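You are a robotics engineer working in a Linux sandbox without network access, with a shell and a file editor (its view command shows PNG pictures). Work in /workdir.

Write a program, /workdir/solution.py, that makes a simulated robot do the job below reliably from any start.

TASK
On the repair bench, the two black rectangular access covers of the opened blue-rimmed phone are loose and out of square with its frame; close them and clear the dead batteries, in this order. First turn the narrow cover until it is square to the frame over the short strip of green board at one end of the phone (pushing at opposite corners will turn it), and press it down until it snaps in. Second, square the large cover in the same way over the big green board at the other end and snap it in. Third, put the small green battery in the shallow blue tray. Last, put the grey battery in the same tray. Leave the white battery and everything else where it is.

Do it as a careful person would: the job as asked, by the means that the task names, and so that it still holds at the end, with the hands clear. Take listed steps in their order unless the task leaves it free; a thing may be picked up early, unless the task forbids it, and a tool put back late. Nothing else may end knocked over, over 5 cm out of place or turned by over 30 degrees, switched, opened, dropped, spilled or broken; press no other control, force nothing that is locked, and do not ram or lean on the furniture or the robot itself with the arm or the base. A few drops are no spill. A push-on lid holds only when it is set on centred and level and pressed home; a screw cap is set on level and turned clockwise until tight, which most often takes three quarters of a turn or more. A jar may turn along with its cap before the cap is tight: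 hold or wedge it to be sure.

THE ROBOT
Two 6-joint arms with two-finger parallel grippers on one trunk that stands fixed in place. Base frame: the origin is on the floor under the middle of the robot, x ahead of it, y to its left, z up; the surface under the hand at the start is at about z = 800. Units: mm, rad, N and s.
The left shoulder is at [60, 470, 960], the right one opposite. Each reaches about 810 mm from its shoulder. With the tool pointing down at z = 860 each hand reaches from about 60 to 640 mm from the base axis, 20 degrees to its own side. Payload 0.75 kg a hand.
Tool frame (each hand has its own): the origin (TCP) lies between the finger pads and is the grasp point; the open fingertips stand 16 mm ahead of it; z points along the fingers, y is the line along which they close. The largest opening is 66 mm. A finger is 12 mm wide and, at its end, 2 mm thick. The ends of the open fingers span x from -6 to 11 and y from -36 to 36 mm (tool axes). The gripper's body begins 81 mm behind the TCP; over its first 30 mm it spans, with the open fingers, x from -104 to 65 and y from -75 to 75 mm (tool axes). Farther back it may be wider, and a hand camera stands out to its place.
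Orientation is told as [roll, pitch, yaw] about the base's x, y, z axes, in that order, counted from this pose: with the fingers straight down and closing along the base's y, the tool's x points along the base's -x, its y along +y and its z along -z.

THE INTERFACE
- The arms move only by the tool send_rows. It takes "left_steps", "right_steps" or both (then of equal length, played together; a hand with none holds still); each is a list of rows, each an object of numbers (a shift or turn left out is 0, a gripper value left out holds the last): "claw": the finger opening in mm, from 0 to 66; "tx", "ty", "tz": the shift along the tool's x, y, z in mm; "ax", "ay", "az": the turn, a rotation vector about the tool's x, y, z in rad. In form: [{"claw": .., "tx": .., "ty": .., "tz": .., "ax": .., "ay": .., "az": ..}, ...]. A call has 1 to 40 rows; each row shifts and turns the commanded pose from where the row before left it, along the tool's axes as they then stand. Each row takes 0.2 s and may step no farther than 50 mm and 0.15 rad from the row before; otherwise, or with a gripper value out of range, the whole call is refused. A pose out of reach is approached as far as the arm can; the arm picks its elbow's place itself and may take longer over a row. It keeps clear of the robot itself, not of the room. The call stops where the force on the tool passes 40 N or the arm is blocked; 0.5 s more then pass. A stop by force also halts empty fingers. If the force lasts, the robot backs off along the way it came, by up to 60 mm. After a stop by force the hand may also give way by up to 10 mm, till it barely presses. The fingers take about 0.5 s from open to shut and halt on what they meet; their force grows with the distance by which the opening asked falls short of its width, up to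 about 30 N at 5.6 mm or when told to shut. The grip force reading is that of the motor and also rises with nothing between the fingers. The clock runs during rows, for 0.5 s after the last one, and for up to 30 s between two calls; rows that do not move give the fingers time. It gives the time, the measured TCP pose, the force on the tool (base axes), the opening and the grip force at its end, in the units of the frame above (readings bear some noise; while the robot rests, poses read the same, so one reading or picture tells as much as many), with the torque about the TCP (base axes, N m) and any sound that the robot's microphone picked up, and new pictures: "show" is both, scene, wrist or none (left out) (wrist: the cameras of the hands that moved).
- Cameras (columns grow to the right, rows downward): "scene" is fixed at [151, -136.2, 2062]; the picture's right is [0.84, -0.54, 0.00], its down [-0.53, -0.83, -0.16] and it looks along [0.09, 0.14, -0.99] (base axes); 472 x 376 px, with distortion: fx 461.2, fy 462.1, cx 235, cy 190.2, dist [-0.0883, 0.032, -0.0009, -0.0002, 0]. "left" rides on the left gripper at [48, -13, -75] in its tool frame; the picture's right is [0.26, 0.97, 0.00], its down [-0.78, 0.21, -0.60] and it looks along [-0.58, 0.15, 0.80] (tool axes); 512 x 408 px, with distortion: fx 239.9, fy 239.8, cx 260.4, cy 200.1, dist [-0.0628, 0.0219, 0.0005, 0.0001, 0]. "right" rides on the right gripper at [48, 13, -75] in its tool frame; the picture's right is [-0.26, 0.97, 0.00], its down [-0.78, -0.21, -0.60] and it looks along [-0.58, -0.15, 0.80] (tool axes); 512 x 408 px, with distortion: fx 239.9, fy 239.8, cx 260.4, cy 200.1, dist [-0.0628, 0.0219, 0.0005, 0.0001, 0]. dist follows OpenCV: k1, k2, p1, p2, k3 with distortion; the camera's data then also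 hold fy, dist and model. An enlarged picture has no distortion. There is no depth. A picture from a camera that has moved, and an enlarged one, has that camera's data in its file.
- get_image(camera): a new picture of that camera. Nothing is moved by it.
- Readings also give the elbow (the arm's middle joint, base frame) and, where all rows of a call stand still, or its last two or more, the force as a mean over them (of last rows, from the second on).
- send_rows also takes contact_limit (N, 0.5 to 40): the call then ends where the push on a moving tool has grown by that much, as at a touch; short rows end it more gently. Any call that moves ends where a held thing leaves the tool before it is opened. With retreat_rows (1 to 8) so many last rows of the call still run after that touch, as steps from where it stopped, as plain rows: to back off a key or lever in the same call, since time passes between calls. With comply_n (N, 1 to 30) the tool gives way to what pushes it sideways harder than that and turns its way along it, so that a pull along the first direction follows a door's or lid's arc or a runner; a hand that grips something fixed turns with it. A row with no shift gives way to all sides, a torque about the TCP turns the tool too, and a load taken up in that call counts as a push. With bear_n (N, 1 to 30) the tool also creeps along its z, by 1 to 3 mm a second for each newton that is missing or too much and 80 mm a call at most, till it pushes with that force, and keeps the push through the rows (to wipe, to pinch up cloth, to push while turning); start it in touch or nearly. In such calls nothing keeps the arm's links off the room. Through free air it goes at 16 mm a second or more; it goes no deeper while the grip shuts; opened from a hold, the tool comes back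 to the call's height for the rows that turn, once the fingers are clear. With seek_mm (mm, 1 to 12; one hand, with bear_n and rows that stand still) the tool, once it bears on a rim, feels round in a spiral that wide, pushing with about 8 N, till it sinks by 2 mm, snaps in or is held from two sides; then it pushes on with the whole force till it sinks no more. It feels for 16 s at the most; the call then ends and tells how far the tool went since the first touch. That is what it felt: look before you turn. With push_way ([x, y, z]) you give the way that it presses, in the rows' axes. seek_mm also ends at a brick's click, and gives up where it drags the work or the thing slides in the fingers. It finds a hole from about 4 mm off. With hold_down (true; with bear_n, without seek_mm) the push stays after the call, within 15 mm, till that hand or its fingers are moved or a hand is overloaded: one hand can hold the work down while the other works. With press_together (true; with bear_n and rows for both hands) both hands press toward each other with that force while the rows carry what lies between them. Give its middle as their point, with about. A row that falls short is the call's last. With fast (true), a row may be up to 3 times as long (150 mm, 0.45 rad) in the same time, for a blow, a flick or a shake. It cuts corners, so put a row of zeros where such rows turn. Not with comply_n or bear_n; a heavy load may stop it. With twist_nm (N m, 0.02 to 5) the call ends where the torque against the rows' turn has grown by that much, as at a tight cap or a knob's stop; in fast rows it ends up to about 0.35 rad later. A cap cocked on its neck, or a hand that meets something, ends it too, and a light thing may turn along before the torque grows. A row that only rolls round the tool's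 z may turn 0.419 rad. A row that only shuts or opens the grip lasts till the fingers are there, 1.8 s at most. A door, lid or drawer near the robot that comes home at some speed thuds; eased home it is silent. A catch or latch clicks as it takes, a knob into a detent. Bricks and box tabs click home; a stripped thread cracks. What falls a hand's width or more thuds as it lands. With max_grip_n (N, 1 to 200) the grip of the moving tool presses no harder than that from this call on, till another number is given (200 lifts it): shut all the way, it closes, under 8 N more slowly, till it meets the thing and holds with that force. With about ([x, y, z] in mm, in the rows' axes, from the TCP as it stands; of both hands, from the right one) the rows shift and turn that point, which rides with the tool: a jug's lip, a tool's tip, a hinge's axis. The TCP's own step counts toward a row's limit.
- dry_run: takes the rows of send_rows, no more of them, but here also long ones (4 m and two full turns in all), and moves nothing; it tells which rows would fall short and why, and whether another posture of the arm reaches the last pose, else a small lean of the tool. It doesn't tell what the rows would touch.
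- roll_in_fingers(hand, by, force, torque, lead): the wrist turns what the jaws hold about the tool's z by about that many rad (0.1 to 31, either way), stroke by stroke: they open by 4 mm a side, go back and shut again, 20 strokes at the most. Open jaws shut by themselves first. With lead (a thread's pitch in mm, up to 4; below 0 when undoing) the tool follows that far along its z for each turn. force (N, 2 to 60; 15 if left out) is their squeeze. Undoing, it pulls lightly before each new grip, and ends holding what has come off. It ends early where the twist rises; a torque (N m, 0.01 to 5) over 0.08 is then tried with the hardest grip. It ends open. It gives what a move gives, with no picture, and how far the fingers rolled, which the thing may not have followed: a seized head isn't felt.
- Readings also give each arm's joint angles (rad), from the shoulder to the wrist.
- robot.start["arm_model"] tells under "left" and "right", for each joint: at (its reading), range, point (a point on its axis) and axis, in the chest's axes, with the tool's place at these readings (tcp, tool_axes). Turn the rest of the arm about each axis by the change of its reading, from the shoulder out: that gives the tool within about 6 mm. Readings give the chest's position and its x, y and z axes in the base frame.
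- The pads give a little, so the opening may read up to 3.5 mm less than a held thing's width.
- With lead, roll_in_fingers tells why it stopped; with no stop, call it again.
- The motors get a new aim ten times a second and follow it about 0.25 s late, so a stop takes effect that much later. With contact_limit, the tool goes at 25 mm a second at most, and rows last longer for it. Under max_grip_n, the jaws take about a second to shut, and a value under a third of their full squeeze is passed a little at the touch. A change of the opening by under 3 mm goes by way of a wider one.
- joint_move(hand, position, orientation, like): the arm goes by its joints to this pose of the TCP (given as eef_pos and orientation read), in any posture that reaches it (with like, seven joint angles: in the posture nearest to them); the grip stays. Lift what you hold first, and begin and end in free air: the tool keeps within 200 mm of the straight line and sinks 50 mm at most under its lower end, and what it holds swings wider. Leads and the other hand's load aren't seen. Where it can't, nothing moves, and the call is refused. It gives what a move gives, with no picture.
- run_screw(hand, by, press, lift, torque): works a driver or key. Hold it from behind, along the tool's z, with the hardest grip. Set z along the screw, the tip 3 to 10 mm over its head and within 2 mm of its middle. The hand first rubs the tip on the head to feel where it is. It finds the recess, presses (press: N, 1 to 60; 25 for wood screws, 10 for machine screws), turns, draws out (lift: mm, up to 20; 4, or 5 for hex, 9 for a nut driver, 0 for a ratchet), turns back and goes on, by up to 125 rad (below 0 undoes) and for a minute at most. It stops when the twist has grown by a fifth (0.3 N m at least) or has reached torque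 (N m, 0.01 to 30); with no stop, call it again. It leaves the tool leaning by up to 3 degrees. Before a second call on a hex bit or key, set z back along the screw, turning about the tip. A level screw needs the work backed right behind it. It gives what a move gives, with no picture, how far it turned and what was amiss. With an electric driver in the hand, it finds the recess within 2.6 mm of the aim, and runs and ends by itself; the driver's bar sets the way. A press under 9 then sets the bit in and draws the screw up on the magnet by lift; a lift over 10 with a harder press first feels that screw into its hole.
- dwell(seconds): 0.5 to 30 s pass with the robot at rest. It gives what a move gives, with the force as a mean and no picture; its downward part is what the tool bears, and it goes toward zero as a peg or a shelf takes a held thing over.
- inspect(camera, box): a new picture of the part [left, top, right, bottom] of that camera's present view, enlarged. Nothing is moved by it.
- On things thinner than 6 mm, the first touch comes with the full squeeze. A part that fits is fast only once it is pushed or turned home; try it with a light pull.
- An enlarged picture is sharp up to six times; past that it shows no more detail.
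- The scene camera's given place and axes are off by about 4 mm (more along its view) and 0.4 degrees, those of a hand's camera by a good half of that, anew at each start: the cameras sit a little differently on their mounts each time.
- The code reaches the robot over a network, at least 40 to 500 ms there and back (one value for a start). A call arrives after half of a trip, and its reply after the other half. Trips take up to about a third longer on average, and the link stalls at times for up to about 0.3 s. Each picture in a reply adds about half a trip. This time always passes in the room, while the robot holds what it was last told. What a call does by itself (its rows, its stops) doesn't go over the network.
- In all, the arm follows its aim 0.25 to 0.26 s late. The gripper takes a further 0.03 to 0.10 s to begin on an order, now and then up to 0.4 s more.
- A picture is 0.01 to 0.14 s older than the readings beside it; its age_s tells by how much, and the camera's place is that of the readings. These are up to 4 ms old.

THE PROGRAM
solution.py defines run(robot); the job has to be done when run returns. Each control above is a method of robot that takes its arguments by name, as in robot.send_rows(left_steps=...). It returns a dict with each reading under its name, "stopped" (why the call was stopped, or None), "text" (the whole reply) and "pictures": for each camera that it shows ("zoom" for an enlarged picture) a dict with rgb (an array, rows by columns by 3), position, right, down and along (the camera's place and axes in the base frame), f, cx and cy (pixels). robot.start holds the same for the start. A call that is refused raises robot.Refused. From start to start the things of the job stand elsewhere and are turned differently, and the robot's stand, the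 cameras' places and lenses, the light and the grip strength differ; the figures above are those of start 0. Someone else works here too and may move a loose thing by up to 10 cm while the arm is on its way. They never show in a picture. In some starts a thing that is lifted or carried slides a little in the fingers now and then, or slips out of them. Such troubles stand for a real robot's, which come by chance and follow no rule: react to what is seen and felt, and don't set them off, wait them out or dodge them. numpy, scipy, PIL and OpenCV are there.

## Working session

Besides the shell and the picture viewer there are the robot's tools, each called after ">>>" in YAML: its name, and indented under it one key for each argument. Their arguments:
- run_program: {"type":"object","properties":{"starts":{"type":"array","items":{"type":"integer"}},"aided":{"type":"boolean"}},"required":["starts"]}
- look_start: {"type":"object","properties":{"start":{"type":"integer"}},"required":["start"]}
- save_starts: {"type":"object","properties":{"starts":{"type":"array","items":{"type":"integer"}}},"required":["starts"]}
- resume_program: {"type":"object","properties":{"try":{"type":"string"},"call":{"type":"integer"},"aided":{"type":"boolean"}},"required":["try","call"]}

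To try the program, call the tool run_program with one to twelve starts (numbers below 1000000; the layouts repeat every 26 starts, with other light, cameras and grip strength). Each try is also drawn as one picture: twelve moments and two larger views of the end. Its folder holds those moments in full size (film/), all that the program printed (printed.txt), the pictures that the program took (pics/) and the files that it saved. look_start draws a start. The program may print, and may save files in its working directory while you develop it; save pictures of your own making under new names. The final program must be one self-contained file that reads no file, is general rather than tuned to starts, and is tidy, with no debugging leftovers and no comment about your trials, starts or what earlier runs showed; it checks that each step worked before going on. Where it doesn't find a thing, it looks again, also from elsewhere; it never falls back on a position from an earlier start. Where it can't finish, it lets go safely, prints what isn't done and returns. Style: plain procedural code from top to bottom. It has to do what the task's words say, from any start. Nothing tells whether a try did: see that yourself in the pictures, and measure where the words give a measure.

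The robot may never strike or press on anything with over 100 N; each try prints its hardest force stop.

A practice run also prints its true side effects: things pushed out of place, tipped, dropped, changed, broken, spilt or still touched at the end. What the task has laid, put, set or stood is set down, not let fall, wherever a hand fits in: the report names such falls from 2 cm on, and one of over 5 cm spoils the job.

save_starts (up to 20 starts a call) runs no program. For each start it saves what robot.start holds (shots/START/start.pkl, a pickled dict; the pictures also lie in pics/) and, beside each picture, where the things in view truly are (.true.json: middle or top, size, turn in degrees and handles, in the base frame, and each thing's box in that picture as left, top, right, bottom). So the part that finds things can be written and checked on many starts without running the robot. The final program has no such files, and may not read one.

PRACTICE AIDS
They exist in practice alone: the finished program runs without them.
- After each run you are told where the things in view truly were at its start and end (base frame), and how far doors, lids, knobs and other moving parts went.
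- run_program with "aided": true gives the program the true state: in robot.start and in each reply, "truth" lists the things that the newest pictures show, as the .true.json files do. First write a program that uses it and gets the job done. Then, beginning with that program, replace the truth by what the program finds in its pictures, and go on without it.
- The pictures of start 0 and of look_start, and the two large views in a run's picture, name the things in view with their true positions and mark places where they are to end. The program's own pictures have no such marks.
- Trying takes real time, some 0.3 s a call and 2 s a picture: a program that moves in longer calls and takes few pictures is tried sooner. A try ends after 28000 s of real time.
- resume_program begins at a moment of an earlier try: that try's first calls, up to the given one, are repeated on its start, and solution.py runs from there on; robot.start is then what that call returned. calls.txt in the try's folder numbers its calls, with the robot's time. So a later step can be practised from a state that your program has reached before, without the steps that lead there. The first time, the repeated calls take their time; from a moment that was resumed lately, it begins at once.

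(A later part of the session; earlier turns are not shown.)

View /workdir/dev/m.png

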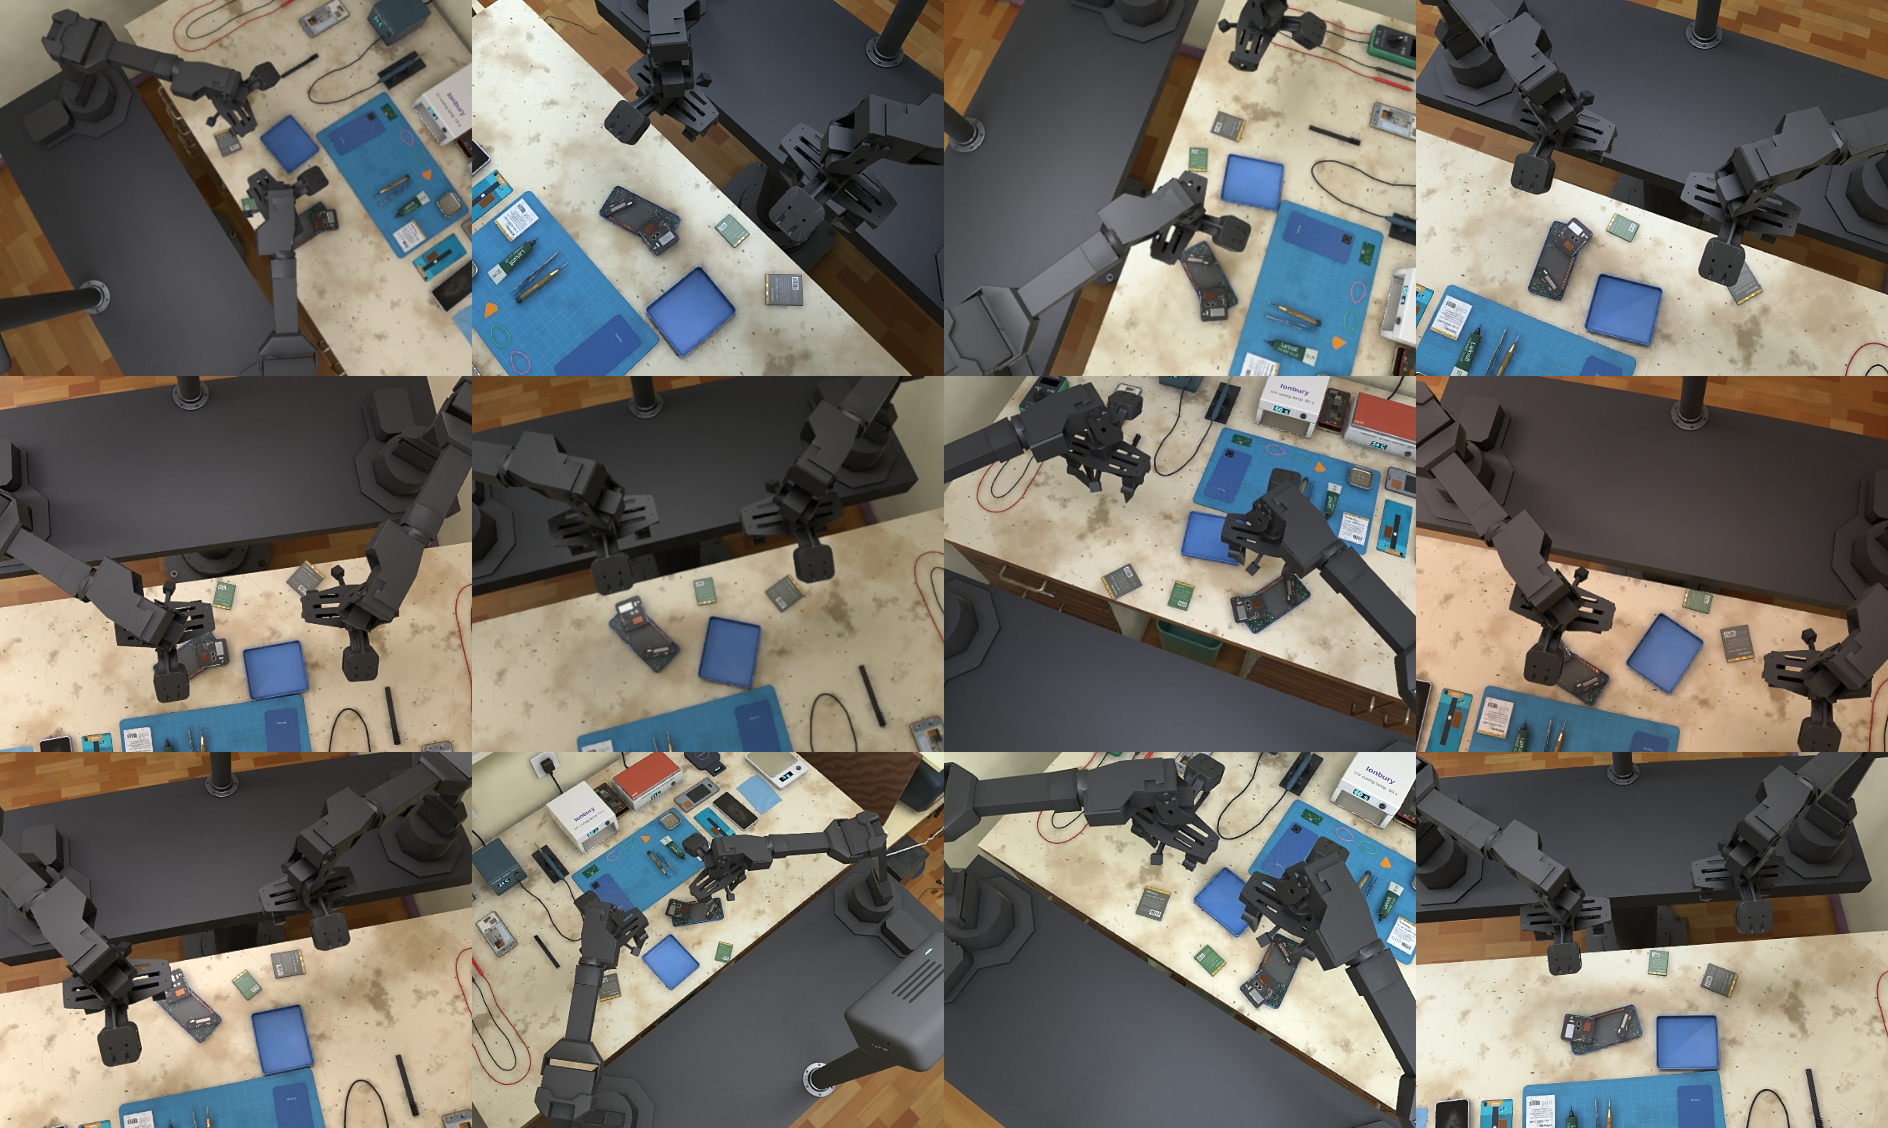

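View /workdir/dev/m2.png

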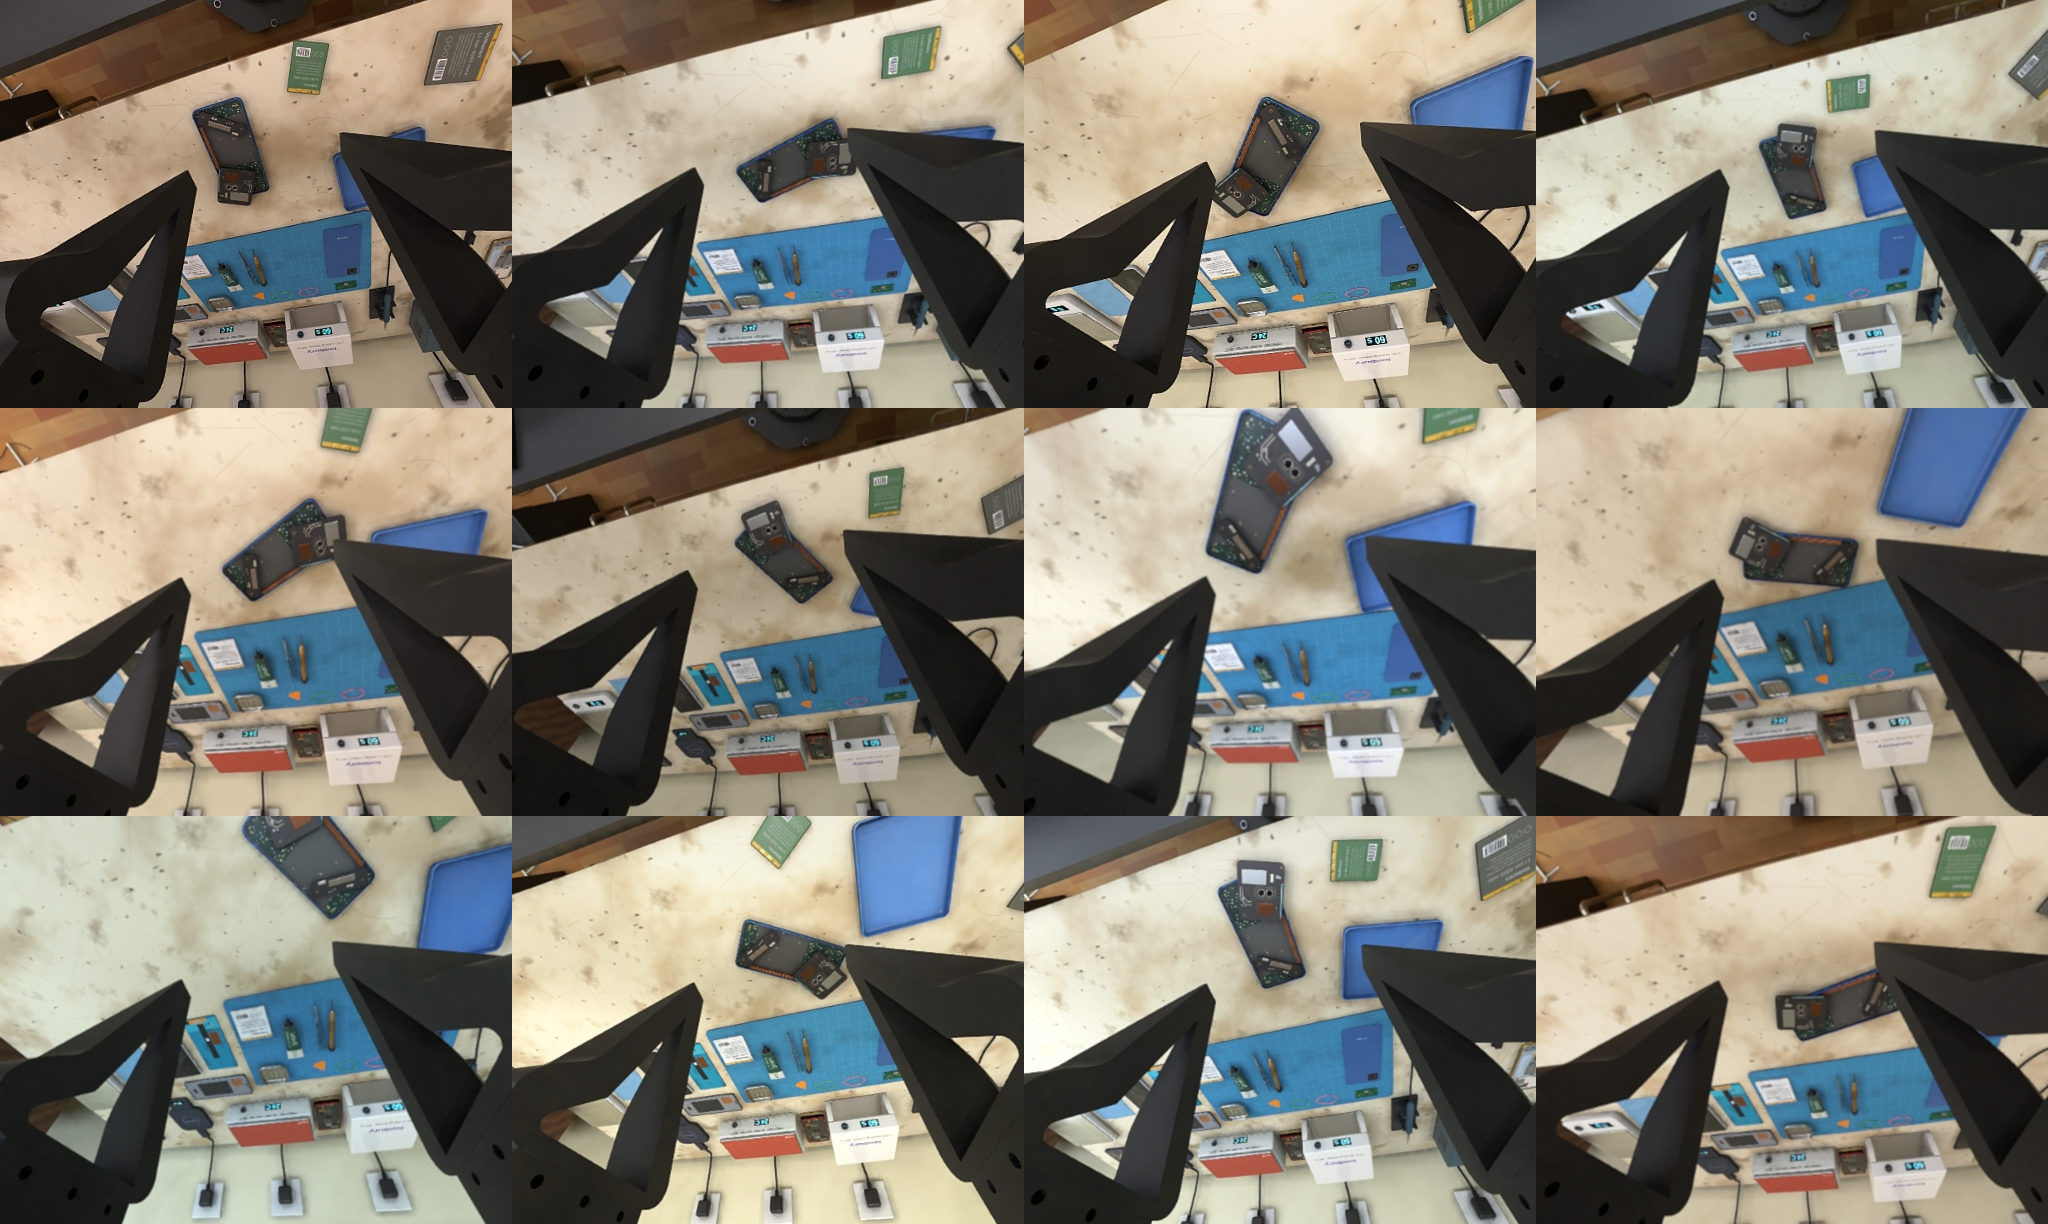

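```bash
cd /workdir; cat > dev/lib0.py <<'E'
import numpy as np, pickle, cv2
from scipy.spatial.transform import Rotation as Rot
R0=np.diag([-1.,1.,-1.])
def rot_of(o): return Rot.from_euler('xyz',o).as_matrix()@R0
def pose(r,h): return np.array(r[h+'_eef_pos'],float), rot_of(r[h+'_orientation'])
def Rz(a): return Rot.from_euler('z',a).as_matrix()
def Ry(a): return Rot.from_euler('y',a).as_matrix()
def rows_between(p,R,p2,R2,step=40,astep=0.12,claw=None):
    rv=Rot.from_matrix(R.T@R2).as_rotvec()
    n=max(1,int(np.ceil(max(np.linalg.norm(p2-p)/step,np.linalg.norm(rv)/astep))))
    rows=[]; Rc=R.copy()
    for i in range(n):
        t=Rc.T@(p2-p)/n
        r=dict(tx=t[0],ty=t[1],tz=t[2],ax=rv[0]/n,ay=rv[1]/n,az=rv[2]/n)
        r={k:float(v) for k,v in r.items()}
        if claw is not None: r['claw']=float(claw)
        rows.append(r); Rc=Rc@Rot.from_rotvec(rv/n).as_matrix()
    return rows
E
cat > dev/e1.py <<'E'
def run(robot):
    r=robot.start
    print(r['truth'])
    th={t['name']:t for t in r['truth']} if isinstance(r['truth'],list) else None
    h='right'
    p,R=pose(r,h)
    log=[]
    def go(p2,R2,claw=None,show=None,**k):
        nonlocal p,R,r
        rows=rows_between(p,R,np.array(p2,float),R2,claw=claw)
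        r=robot.send_rows(right_steps=rows,**({'show':show} if show else {}),**k)
        p,R=np.array(p2,float),R2
        m,M=pose(r,h)
        print('cmd',p.round(1),'err',(m-p).round(1),np.degrees(Rot.from_matrix(M@R.T).as_rotvec()).round(2),'F',r['right_contact_force'],r['stopped'],r['time_s'])
        log.append(r)
        return r
    c=np.array([371,-143,0.])
    Rt=Ry(np.radians(35))@R0
    go(c+[0,0,900],Rt,show='wrist')
    print(r['text'])
    z=robot.inspect(camera='right',box=[100,0,420,255]); log.append(z); print(z['text'], {k:(v if k!='rgb' else v.shape) for k,v in z['pictures']['zoom'].items()})
    go(c+[0,0,860],R0,show='wrist')
    for i in range(3): go(p,R)
    for d in [1,1,1,1,1,1,-1,-1,-1,-1,-1,-1]: go(p+[d,0,0],R)
    for d in [1,1,1,1,1,1,-1,-1,-1,-1,-1,-1]: go(p+[0,d,0],R)
    for d in [1,1,1,1,1,1,-1,-1,-1,-1,-1,-1]: go(p+[0,0,d],R)
    go(c+[-10,0,845],R0,show='wrist')
    z=robot.inspect(camera='right',box=[160,30,360,190]); log.append(z)
    go(c+[70,0,845],R0,show='wrist')
    z=robot.inspect(camera='right',box=[160,30,360,190]); log.append(z)
    go(c+[70,0,845],R0,claw=0,show='wrist')
    go(p,R,show='wrist')
    pickle.dump(log,open('log.pkl','wb'))
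E
cat dev/lib0.py dev/e1.py > solution.py
```

```text
(no output)
```

>>> run_program:
  starts: [0]
  aided: true

```text
start 0: the program ran to its end; ended at 44 s after 48 calls; force stops 0; side effects: none; picture: runs/003_start0/film.png
truly, at the start (base frame, mm): blue opened phone middle [371.0, -143.0, 804.0], turned -90.0 degrees; old green battery middle [284.0, -15.0, 802.0], turned -110.0 degrees; shallow blue tray middle [463.0, 74.0, 806.0], turned -174.0 degrees; worn grey battery middle [320.0, 174.0, 802.0], turned -10.0 degrees; speaker cover middle [322.0, -144.0, 806.0], turned -124.0 degrees; board cover middle [425.0, -159.0, 809.0], turned -24.0 degrees; board brush middle [620.0, 255.0, 807.0], turned -90.0 degrees; blue back cover middle [645.0, 0.0, 805.0], turned -93.0 degrees
truly, at the end (base frame, mm): blue opened phone middle [371.0, -143.0, 804.0], turned -90.0 degrees; old green battery middle [284.0, -15.0, 802.0], turned -110.0 degrees; shallow blue tray middle [463.0, 74.0, 806.0], turned -174.0 degrees; worn grey battery middle [320.0, 174.0, 802.0], turned -10.0 degrees; board cover middle [425.0, -159.0, 809.0], turned -24.0 degrees; speaker cover middle [322.0, -144.0, 806.0], turned -124.0 degrees; long tweezers middle [639.0, -203.0, 807.0], turned -88.0 degrees; brass precision screwdriver middle [635.0, -179.0, 809.0], turned -94.0 degrees; work board middle [665.0, -150.0, 802.0], turned -90.0 degrees; full glue tube middle [648.0, -255.0, 812.0], turned -90.0 degrees; new white battery middle [600.0, -320.0, 806.0], turned -90.0 degrees; blue back cover middle [645.0, 0.0, 805.0], turned -93.0 degrees; orange opening pick middle [749.0, -207.0, 804.0], turned -70.0 degrees; rubber band middle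 [760.0, -155.0, 805.0]; rubber band middle [760.0, -90.0, 805.0]; replacement display middle [640.0, -415.0, 801.0], turned -90.0 degrees
2, 2.5, -5.2] None 19.3
cmd [ 371. -140.  860.] err [-3.1 -3.  -9.2] [-0.46  1.09  0.  ] F [-1.9, -4.5, -6.1] None 20.2
cmd [ 371. -139.  860.] err [-2.7 -2.5 -7.2] [-0.4   1.03  0.  ] F [-4.7, -5.1, -5.5] None 21.1
cmd [ 371. -138.  860.] err [-2.4 -2.2 -7. ] [-0.29  0.92  0.  ] F [-5.5, -7.6, -4.9] None 21.9
cmd [ 371. -137.  860.] err [-2.3 -1.3 -4.5] [-0.17  0.8   0.  ] F [-6.7, -6.9, -4.4] None 22.8
cmd [ 371. -138.  860.] err [-1.8  0.3 -3.9] [-0.11  0.8   0.  ] F [-1.8, -3.1, -3.7] None 23.8
cmd [ 371. -139.  860.] err [-1.7  1.4 -3.8] [-0.11  0.69  0.  ] F [4.7, 5.3, -1.4] None 24.6
cmd [ 371. -140.  860.] err [-1.8  2.3 -3.8] [-0.11  0.69  0.  ] F [5.4, 6.9, -1.4] None 25.5
cmd [ 371. -141.  860.] err [-1.9  2.9 -4.2] [-0.11  0.69  0.  ] F [10.0, 11.4, -0.2] None 26.4
cmd [ 371. -142.  860.] err [-2.   1.6 -5.6] [-0.29  0.86 -0.17] F [10.6, 12.2, -1.3] None 27.3
cmd [ 371. -143.  860.] err [-1.7  1.2 -6.5] [-0.29  0.86 -0.17] F [11.4, 13.2, -2.0] None 28.1
cmd [ 371. -143.  861.] err [-1.6  0.9 -7.5] [-0.29  0.86 -0.17] F [8.2, 9.6, -3.9] None 29.0
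cmd [ 371. -143.  862.] err [-1.7  0.8 -8.5] [-0.29  0.86 -0.17] F [9.6, 9.7, -4.6] None 29.9
cmd [ 371. -143.  863.] err [-1.9  0.3 -9.2] [-0.4   0.97 -0.23] F [8.4, 7.6, -4.9] None 30.7
cmd [ 371. -143.  864.] err [ -2.3  -0.2 -10.1] [-0.51  1.2  -0.22] F [6.9, 7.0, -5.6] None 31.6
cmd [ 371. -143.  865.] err [ -2.3  -0.5 -10.6] [-0.57  1.2  -0.22] F [4.7, 3.7, -5.7] None 32.5
cmd [ 371. -143.  866.] err [ -2.3  -0.4 -11.4] [-0.57  1.2  -0.22] F [3.9, 4.5, -7.2] None 33.4
cmd [ 371. -143.  865.] err [ -2.2  -0.4 -10.1] [-0.51  1.2  -0.22] F [8.7, 11.4, -2.6] None 34.5
cmd [ 371. -143.  864.] err [-2.2 -0.3 -9.2] [-0.51  1.2  -0.22] F [6.4, 5.8, -4.7] None 35.4
cmd [ 371. -143.  863.] err [-1.9  0.1 -8.1] [-0.4   1.03 -0.17] F [6.3, 7.0, -2.1] None 36.2
cmd [ 371. -143.  862.] err [-1.9  0.1 -7. ] [-0.4   1.03 -0.17] F [6.0, 6.1, -3.0] None 37.1
cmd [ 371. -143.  861.] err [-1.4  0.3 -5.8] [-0.28  0.92 -0.23] F [3.2, 4.6, -1.8] None 38.0
cmd [ 371. -143.  860.] err [-1.   0.7 -4.8] [-0.11  0.75 -0.17] F [5.6, 6.9, -0.5] None 38.9
cmd [ 361. -143.  845.] err [-0.1  0.6 -2.7] [0.11 0.52 0.11] F [8.4, 7.5, 1.2] None 39.8
cmd [ 441. -143.  845.] err [-4.8 -1.   3.8] [ 0.63  0.11 -0.12] F [-13.3, -11.8, 1.1] None 41.2
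cmd [ 441. -143.  845.] err [-3.4 -1.1  3.7] [ 0.69  0.23 -0.12] F [-11.3, -8.4, 1.3] None 42.8
cmd [ 441. -143.  845.] err [-3.2 -1.   3.7] [ 0.69  0.23 -0.12] F [-10.1, -8.2, 1.3] None 43.8
```

```bash
cd /workdir/runs/003_start0; ls . pics; cat printed.txt; head -20 calls.txt
```

```text
.:
calls.txt
film
film.png
log.pkl
pics
printed.txt
solution.py

pics:
000_left.json
000_left.png
000_right.json
000_right.png
000_scene.json
000_scene.png
001_right.json
001_right.png
002_zoom.json
002_zoom.png
003_right.json
003_right.png
050_right.json
050_right.png
051_zoom.json
051_zoom.png
052_right.json
052_right.png
053_zoom.json
053_zoom.png
054_right.json
054_right.png
056_right.json
056_right.png
[{'name': 'blue opened phone', 'centre': [371.0, -143.0, 804.0], 'size': [74.0, 157.0, 7.0], 'yaw': -90.0, 'tilt': 0, 'foot_top_z': [800.0, 807.0]}, {'name': 'old green battery', 'centre': [284.0, -15.0, 802.0], 'size': [44.0, 60.0, 5.0], 'yaw': -110.0, 'tilt': 0, 'foot_top_z': [800.0, 805.0]}, {'name': 'shallow blue tray', 'centre': [463.0, 74.0, 806.0], 'size': [115.0, 135.0, 13.0], 'yaw': -174.0, 'tilt': 0, 'foot_top_z': [800.0, 813.0]}, {'name': 'worn grey battery', 'centre': [320.0, 174.0, 802.0], 'size': [61.0, 73.0, 5.0], 'yaw': -10.0, 'tilt': 0, 'foot_top_z': [800.0, 805.0]}, {'name': 'speaker cover', 'centre': [322.0, -144.0, 806.0], 'size': [69.0, 21.0, 4.0], 'yaw': -124.0, 'tilt': 0, 'foot_top_z': [804.0, 808.0]}, {'name': 'board cover', 'centre': [425.0, -159.0, 809.0], 'size': [69.0, 58.0, 4.0], 'yaw': -24.0, 'tilt': 0, 'foot_top_z': [807.0, 811.0]}, {'name': 'board brush', 'centre': [620.0, 255.0, 807.0], 'size': [12.0, 130.0, 15.0], 'yaw': -90.0, 'tilt': 0, 'foot_top_z': [800.0, 815.0]}, {'name': 'blue back cover', 'centre': [645.0, 0.0, 805.0], 'size': [74.0, 157.0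, 2.0], 'yaw': -93.0, 'tilt': 0, 'foot_top_z': [804.0, 806.0]}]
cmd [ 371. -143.  900.] err [-1.   1.9  2.3] [ 0.19 -0.51 -0.3 ] F [-18.9, -14.2, -1.8] None 1.9
time_s: 1.9
left_eef_pos: [316.9, 158.2, 1069.7]
left_orientation: [0.005, 0.007, 0.0]
left_contact_force: [-5.2, 5.1, -4.1]
left_moment: [-0.14, -0.27, 0.06]
left_grip_width: 66.2
left_grip_force: 0.0
left_joint angles: [0.881, 0.161, 0.0, 1.333, 0.003, 1.656, 0.88]
left_elbow: [128.5, 388.6, 1248.8]
right_eef_pos: [370.0, -141.1, 902.3]
right_orientation: [0.004, 0.602, -0.003]
right_contact_force: [-18.9, -14.2, -1.8]
right_moment: [0.08, -0.25, -0.09]
right_grip_width: 65.9
right_grip_force: 0.1
right_joint angles: [0.66, 0.733, 0.0, 1.094, 0.368, 1.794, 0.656]
right_elbow: [250.8, -321.4, 1146.7]
right joints allow a turn about the tool's z of: [2.269, -3.665]
chest position: [-0.0, -0.1, 960.1]
chest axes: [[1.0, 0.0, 0.0], [0.0, 1.0, 0.0], [0.0, 0.0, 1.0]]
1.53 times; it has an f, cx and cy of its own {'position': array([ 374.2, -128.6,  991.1]), 'right': array([ 0.2149,  0.9663, -0.1415]), 'down': array([ 0.9764, -0.2099,  0.0492]), 'along': array([ 0.0178, -0.1488, -0.9887]), 'f': 366.6, 'cx': 256.6, 'cy': 322.0, 'age_s': 0.026, 'rgb': (410, 512, 3)}
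cmd [ 371. -143.  860.] err [-0.5 -0.2 -9.4] [-0.4   1.43  0.06] F [14.7, 13.3, -3.5] None 4.2
cmd [ 371. -143.  860.] err [-0.8  0.  -9.4] [-0.46  1.2   0.  ] F [11.7, 12.2, -4.3] None 5.2
cmd [ 371. -143.  860.] err [-0.9 -0.1 -9.3] [-0.46  1.2   0.  ] F [11.7, 10.5, -3.6] None 6.1
cmd [ 371. -143.  860.] err [-1.  -0.1 -9.2] [-0.46  1.2   0.  ] F [11.2, 10.3, -3.9] None 7.0
cmd [ 372. -143.  860.] err [-2.  -0.1 -9.1] [-0.46  1.2   0.  ] F [8.6, 7.3, -4.4] None 7.8
cmd [ 373. -143.  860.] err [-2.9  0.  -8.9] [-0.46  1.2   0.  ] F [6.3, 7.4, -2.8] None 8.7
cmd [ 374. -143.  860.] err [-3.  -0.5 -8.8] [-0.46  1.15 -0.11] F [3.5, 3.9, -3.6] None 9.6
cmd [ 375. -143.  860.] err [-3.6 -0.7 -8.6] [-0.4   1.15 -0.11] F [-2.3, -1.3, -4.9] None 10.5
cmd [ 376. -143.  860.] err [-3.8 -1.4 -8.2] [-0.4   1.09 -0.17] F [-4.2, -4.1, -6.0] None 11.3
cmd [ 377. -143.  860.] err [-3.9 -0.6 -7.3] [-0.29  1.03 -0.11] F [-5.9, -4.3, -5.6] None 12.2
cmd [ 376. -143.  860.] err [-2.6 -0.4 -6.9] [-0.29  1.03 -0.11] F [1.9, 2.1, -4.2] None 13.1
cmd [ 375. -143.  860.] err [-1.4 -0.7 -6.7] [-0.29  0.92 -0.11] F [5.7, 6.3, -3.0] None 14.0
cmd [ 374. -143.  860.] err [-0.6 -0.8 -7.1] [-0.29  0.92 -0.11] F [11.8, 11.6, -1.3] None 14.9
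cmd [ 373. -143.  860.] err [-0.7 -0.7 -7.2] [-0.29  1.03  0.  ] F [12.0, 11.7, -2.3] None 15.8
cmd [ 372. -143.  860.] err [-0.7 -0.5 -7.7] [-0.4   1.03  0.  ] F [12.9, 11.9, -2.5] None 16.7
cmd [ 371. -143.  860.] err [-1.6 -1.6 -9.5] [-0.57  1.2   0.01] F [14.1, 12.4, -3.0] None 17.5
cmd [ 371. -142.  860.] err [-2.7 -1.9 -9.6] [-0.46  1.2   0.  ] F [9.5, 9.0, -3.7] None 18.4
cmd [ 371. -141.  860.] err [-3.  -2.6 -9.5] [-0.46  1.2   0.  ] F [2.2, 2.5, -5.2] None 19.3
cmd [ 371. -140.  860.] err [-3.1 -3.  -9.2] [-0.46  1.09  0.  ] F [-1.9, -4.5, -6.1] None 20.2
cmd [ 371. -139.  860.] err [-2.7 -2.5 -7.2] [-0.4   1.03  0.  ] F [-4.7, -5.1, -5.5] None 21.1
cmd [ 371. -138.  860.] err [-2.4 -2.2 -7. ] [-0.29  0.92  0.  ] F [-5.5, -7.6, -4.9] None 21.9
cmd [ 371. -137.  860.] err [-2.3 -1.3 -4.5] [-0.17  0.8   0.  ] F [-6.7, -6.9, -4.4] None 22.8
cmd [ 371. -138.  860.] err [-1.8  0.3 -3.9] [-0.11  0.8   0.  ] F [-1.8, -3.1, -3.7] None 23.8
cmd [ 371. -139.  860.] err [-1.7  1.4 -3.8] [-0.11  0.69  0.  ] F [4.7, 5.3, -1.4] None 24.6
cmd [ 371. -140.  860.] err [-1.8  2.3 -3.8] [-0.11  0.69  0.  ] F [5.4, 6.9, -1.4] None 25.5
cmd [ 371. -141.  860.] err [-1.9  2.9 -4.2] [-0.11  0.69  0.  ] F [10.0, 11.4, -0.2] None 26.4
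cmd [ 371. -142.  860.] err [-2.   1.6 -5.6] [-0.29  0.86 -0.17] F [10.6, 12.2, -1.3] None 27.3
cmd [ 371. -143.  860.] err [-1.7  1.2 -6.5] [-0.29  0.86 -0.17] F [11.4, 13.2, -2.0] None 28.1
cmd [ 371. -143.  861.] err [-1.6  0.9 -7.5] [-0.29  0.86 -0.17] F [8.2, 9.6, -3.9] None 29.0
cmd [ 371. -143.  862.] err [-1.7  0.8 -8.5] [-0.29  0.86 -0.17] F [9.6, 9.7, -4.6] None 29.9
cmd [ 371. -143.  863.] err [-1.9  0.3 -9.2] [-0.4   0.97 -0.23] F [8.4, 7.6, -4.9] None 30.7
cmd [ 371. -143.  864.] err [ -2.3  -0.2 -10.1] [-0.51  1.2  -0.22] F [6.9, 7.0, -5.6] None 31.6
cmd [ 371. -143.  865.] err [ -2.3  -0.5 -10.6] [-0.57  1.2  -0.22] F [4.7, 3.7, -5.7] None 32.5
cmd [ 371. -143.  866.] err [ -2.3  -0.4 -11.4] [-0.57  1.2  -0.22] F [3.9, 4.5, -7.2] None 33.4
cmd [ 371. -143.  865.] err [ -2.2  -0.4 -10.1] [-0.51  1.2  -0.22] F [8.7, 11.4, -2.6] None 34.5
cmd [ 371. -143.  864.] err [-2.2 -0.3 -9.2] [-0.51  1.2  -0.22] F [6.4, 5.8, -4.7] None 35.4
cmd [ 371. -143.  863.] err [-1.9  0.1 -8.1] [-0.4   1.03 -0.17] F [6.3, 7.0, -2.1] None 36.2
cmd [ 371. -143.  862.] err [-1.9  0.1 -7. ] [-0.4   1.03 -0.17] F [6.0, 6.1, -3.0] None 37.1
cmd [ 371. -143.  861.] err [-1.4  0.3 -5.8] [-0.28  0.92 -0.23] F [3.2, 4.6, -1.8] None 38.0
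cmd [ 371. -143.  860.] err [-1.   0.7 -4.8] [-0.11  0.75 -0.17] F [5.6, 6.9, -0.5] None 38.9
cmd [ 361. -143.  845.] err [-0.1  0.6 -2.7] [0.11 0.52 0.11] F [8.4, 7.5, 1.2] None 39.8
cmd [ 441. -143.  845.] err [-4.8 -1.   3.8] [ 0.63  0.11 -0.12] F [-13.3, -11.8, 1.1] None 41.2
cmd [ 441. -143.  845.] err [-3.4 -1.1  3.7] [ 0.69  0.23 -0.12] F [-11.3, -8.4, 1.3] None 42.8
cmd [ 441. -143.  845.] err [-3.2 -1.   3.7] [ 0.69  0.23 -0.12] F [-10.1, -8.2, 1.3] None 43.8
1 1.9 s send_rows
2 2.1 s inspect
3 4.2 s send_rows
4 5.2 s send_rows
5 6.1 s send_rows
6 7.0 s send_rows
7 7.8 s send_rows
8 8.7 s send_rows
9 9.6 s send_rows
10 10.5 s send_rows
11 11.3 s send_rows
12 12.2 s send_rows
13 13.1 s send_rows
14 14.0 s send_rows
15 14.9 s send_rows
16 15.8 s send_rows
17 16.7 s send_rows
18 17.5 s send_rows
19 18.4 s send_rows
20 19.3 s send_rows
```

View /workdir/runs/003_start0/film.png

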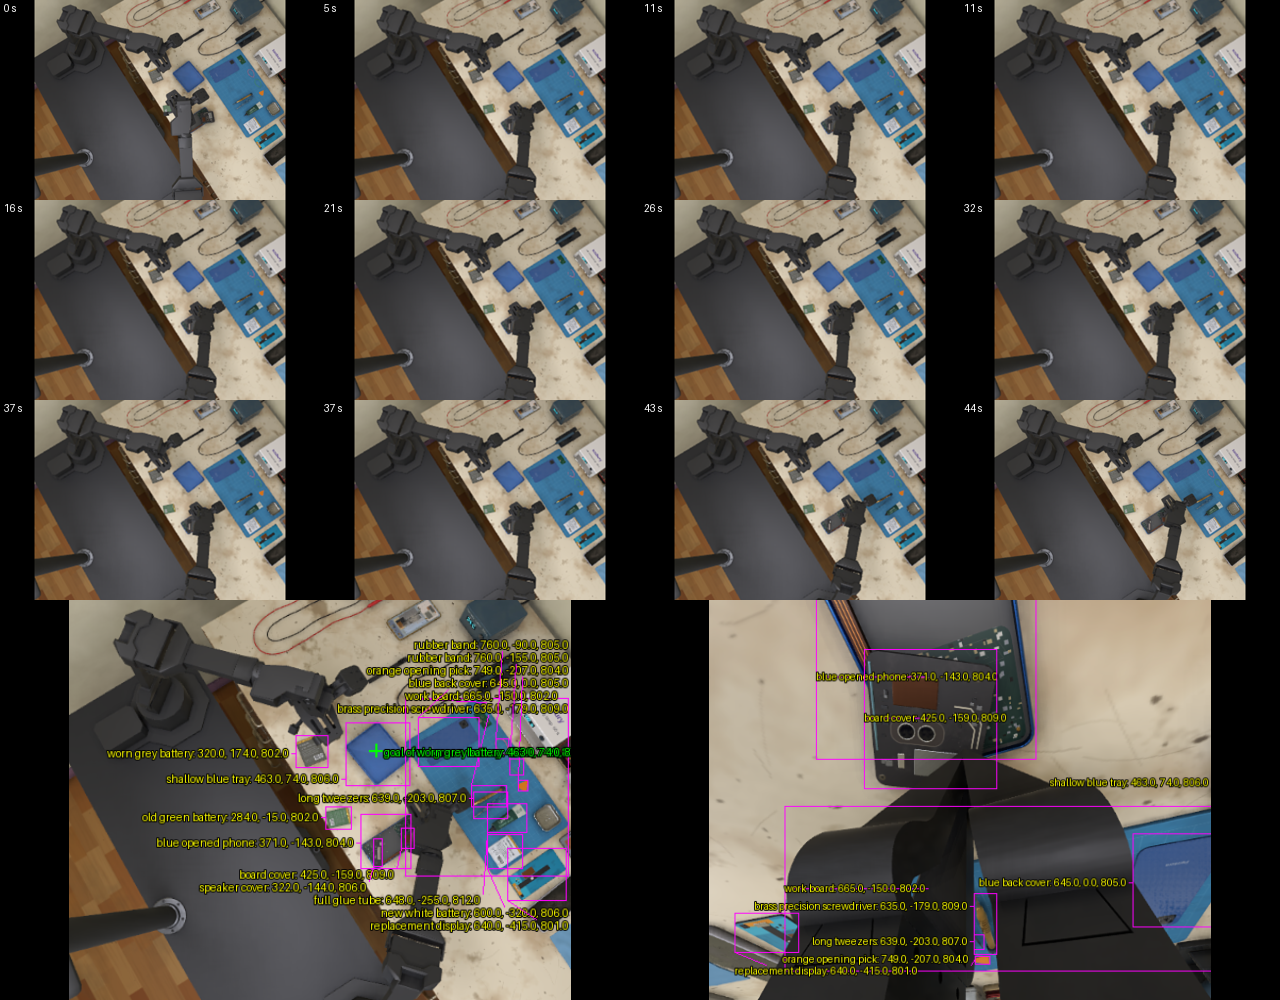

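```bash
cd /workdir; cat > dev/mont.py <<'E'
import sys
from PIL import Image, ImageDraw
def mont(files,out='dev/m.png',cols=3,scale=1.0):
    ims=[Image.open(f).convert('RGB') for f in files]
    ims=[i.resize((int(i.width*scale),int(i.height*scale)),Image.BICUBIC) for i in ims]
    w=max(i.width for i in ims);h=max(i.height for i in ims)
    W=Image.new('RGB',(w*min(cols,len(ims)),h*((len(ims)+cols-1)//cols)))
    for k,i in enumerate(ims):
        ImageDraw.Draw(i).text((3,3),files[k].split('/')[-1],fill=(255,255,0))
        W.paste(i,(w*(k%cols),h*(k//cols)))
    W.save(out)
if __name__=='__main__':
    mont(sys.argv[3:],cols=int(sys.argv[1]),scale=float(sys.argv[2]))
E
P=runs/003_start0/pics; python3 dev/mont.py 3 1.25 $P/001_right.png $P/002_zoom.png $P/003_right.png $P/051_zoom.png $P/053_zoom.png $P/056_right.png
```

```text
(no output)
```

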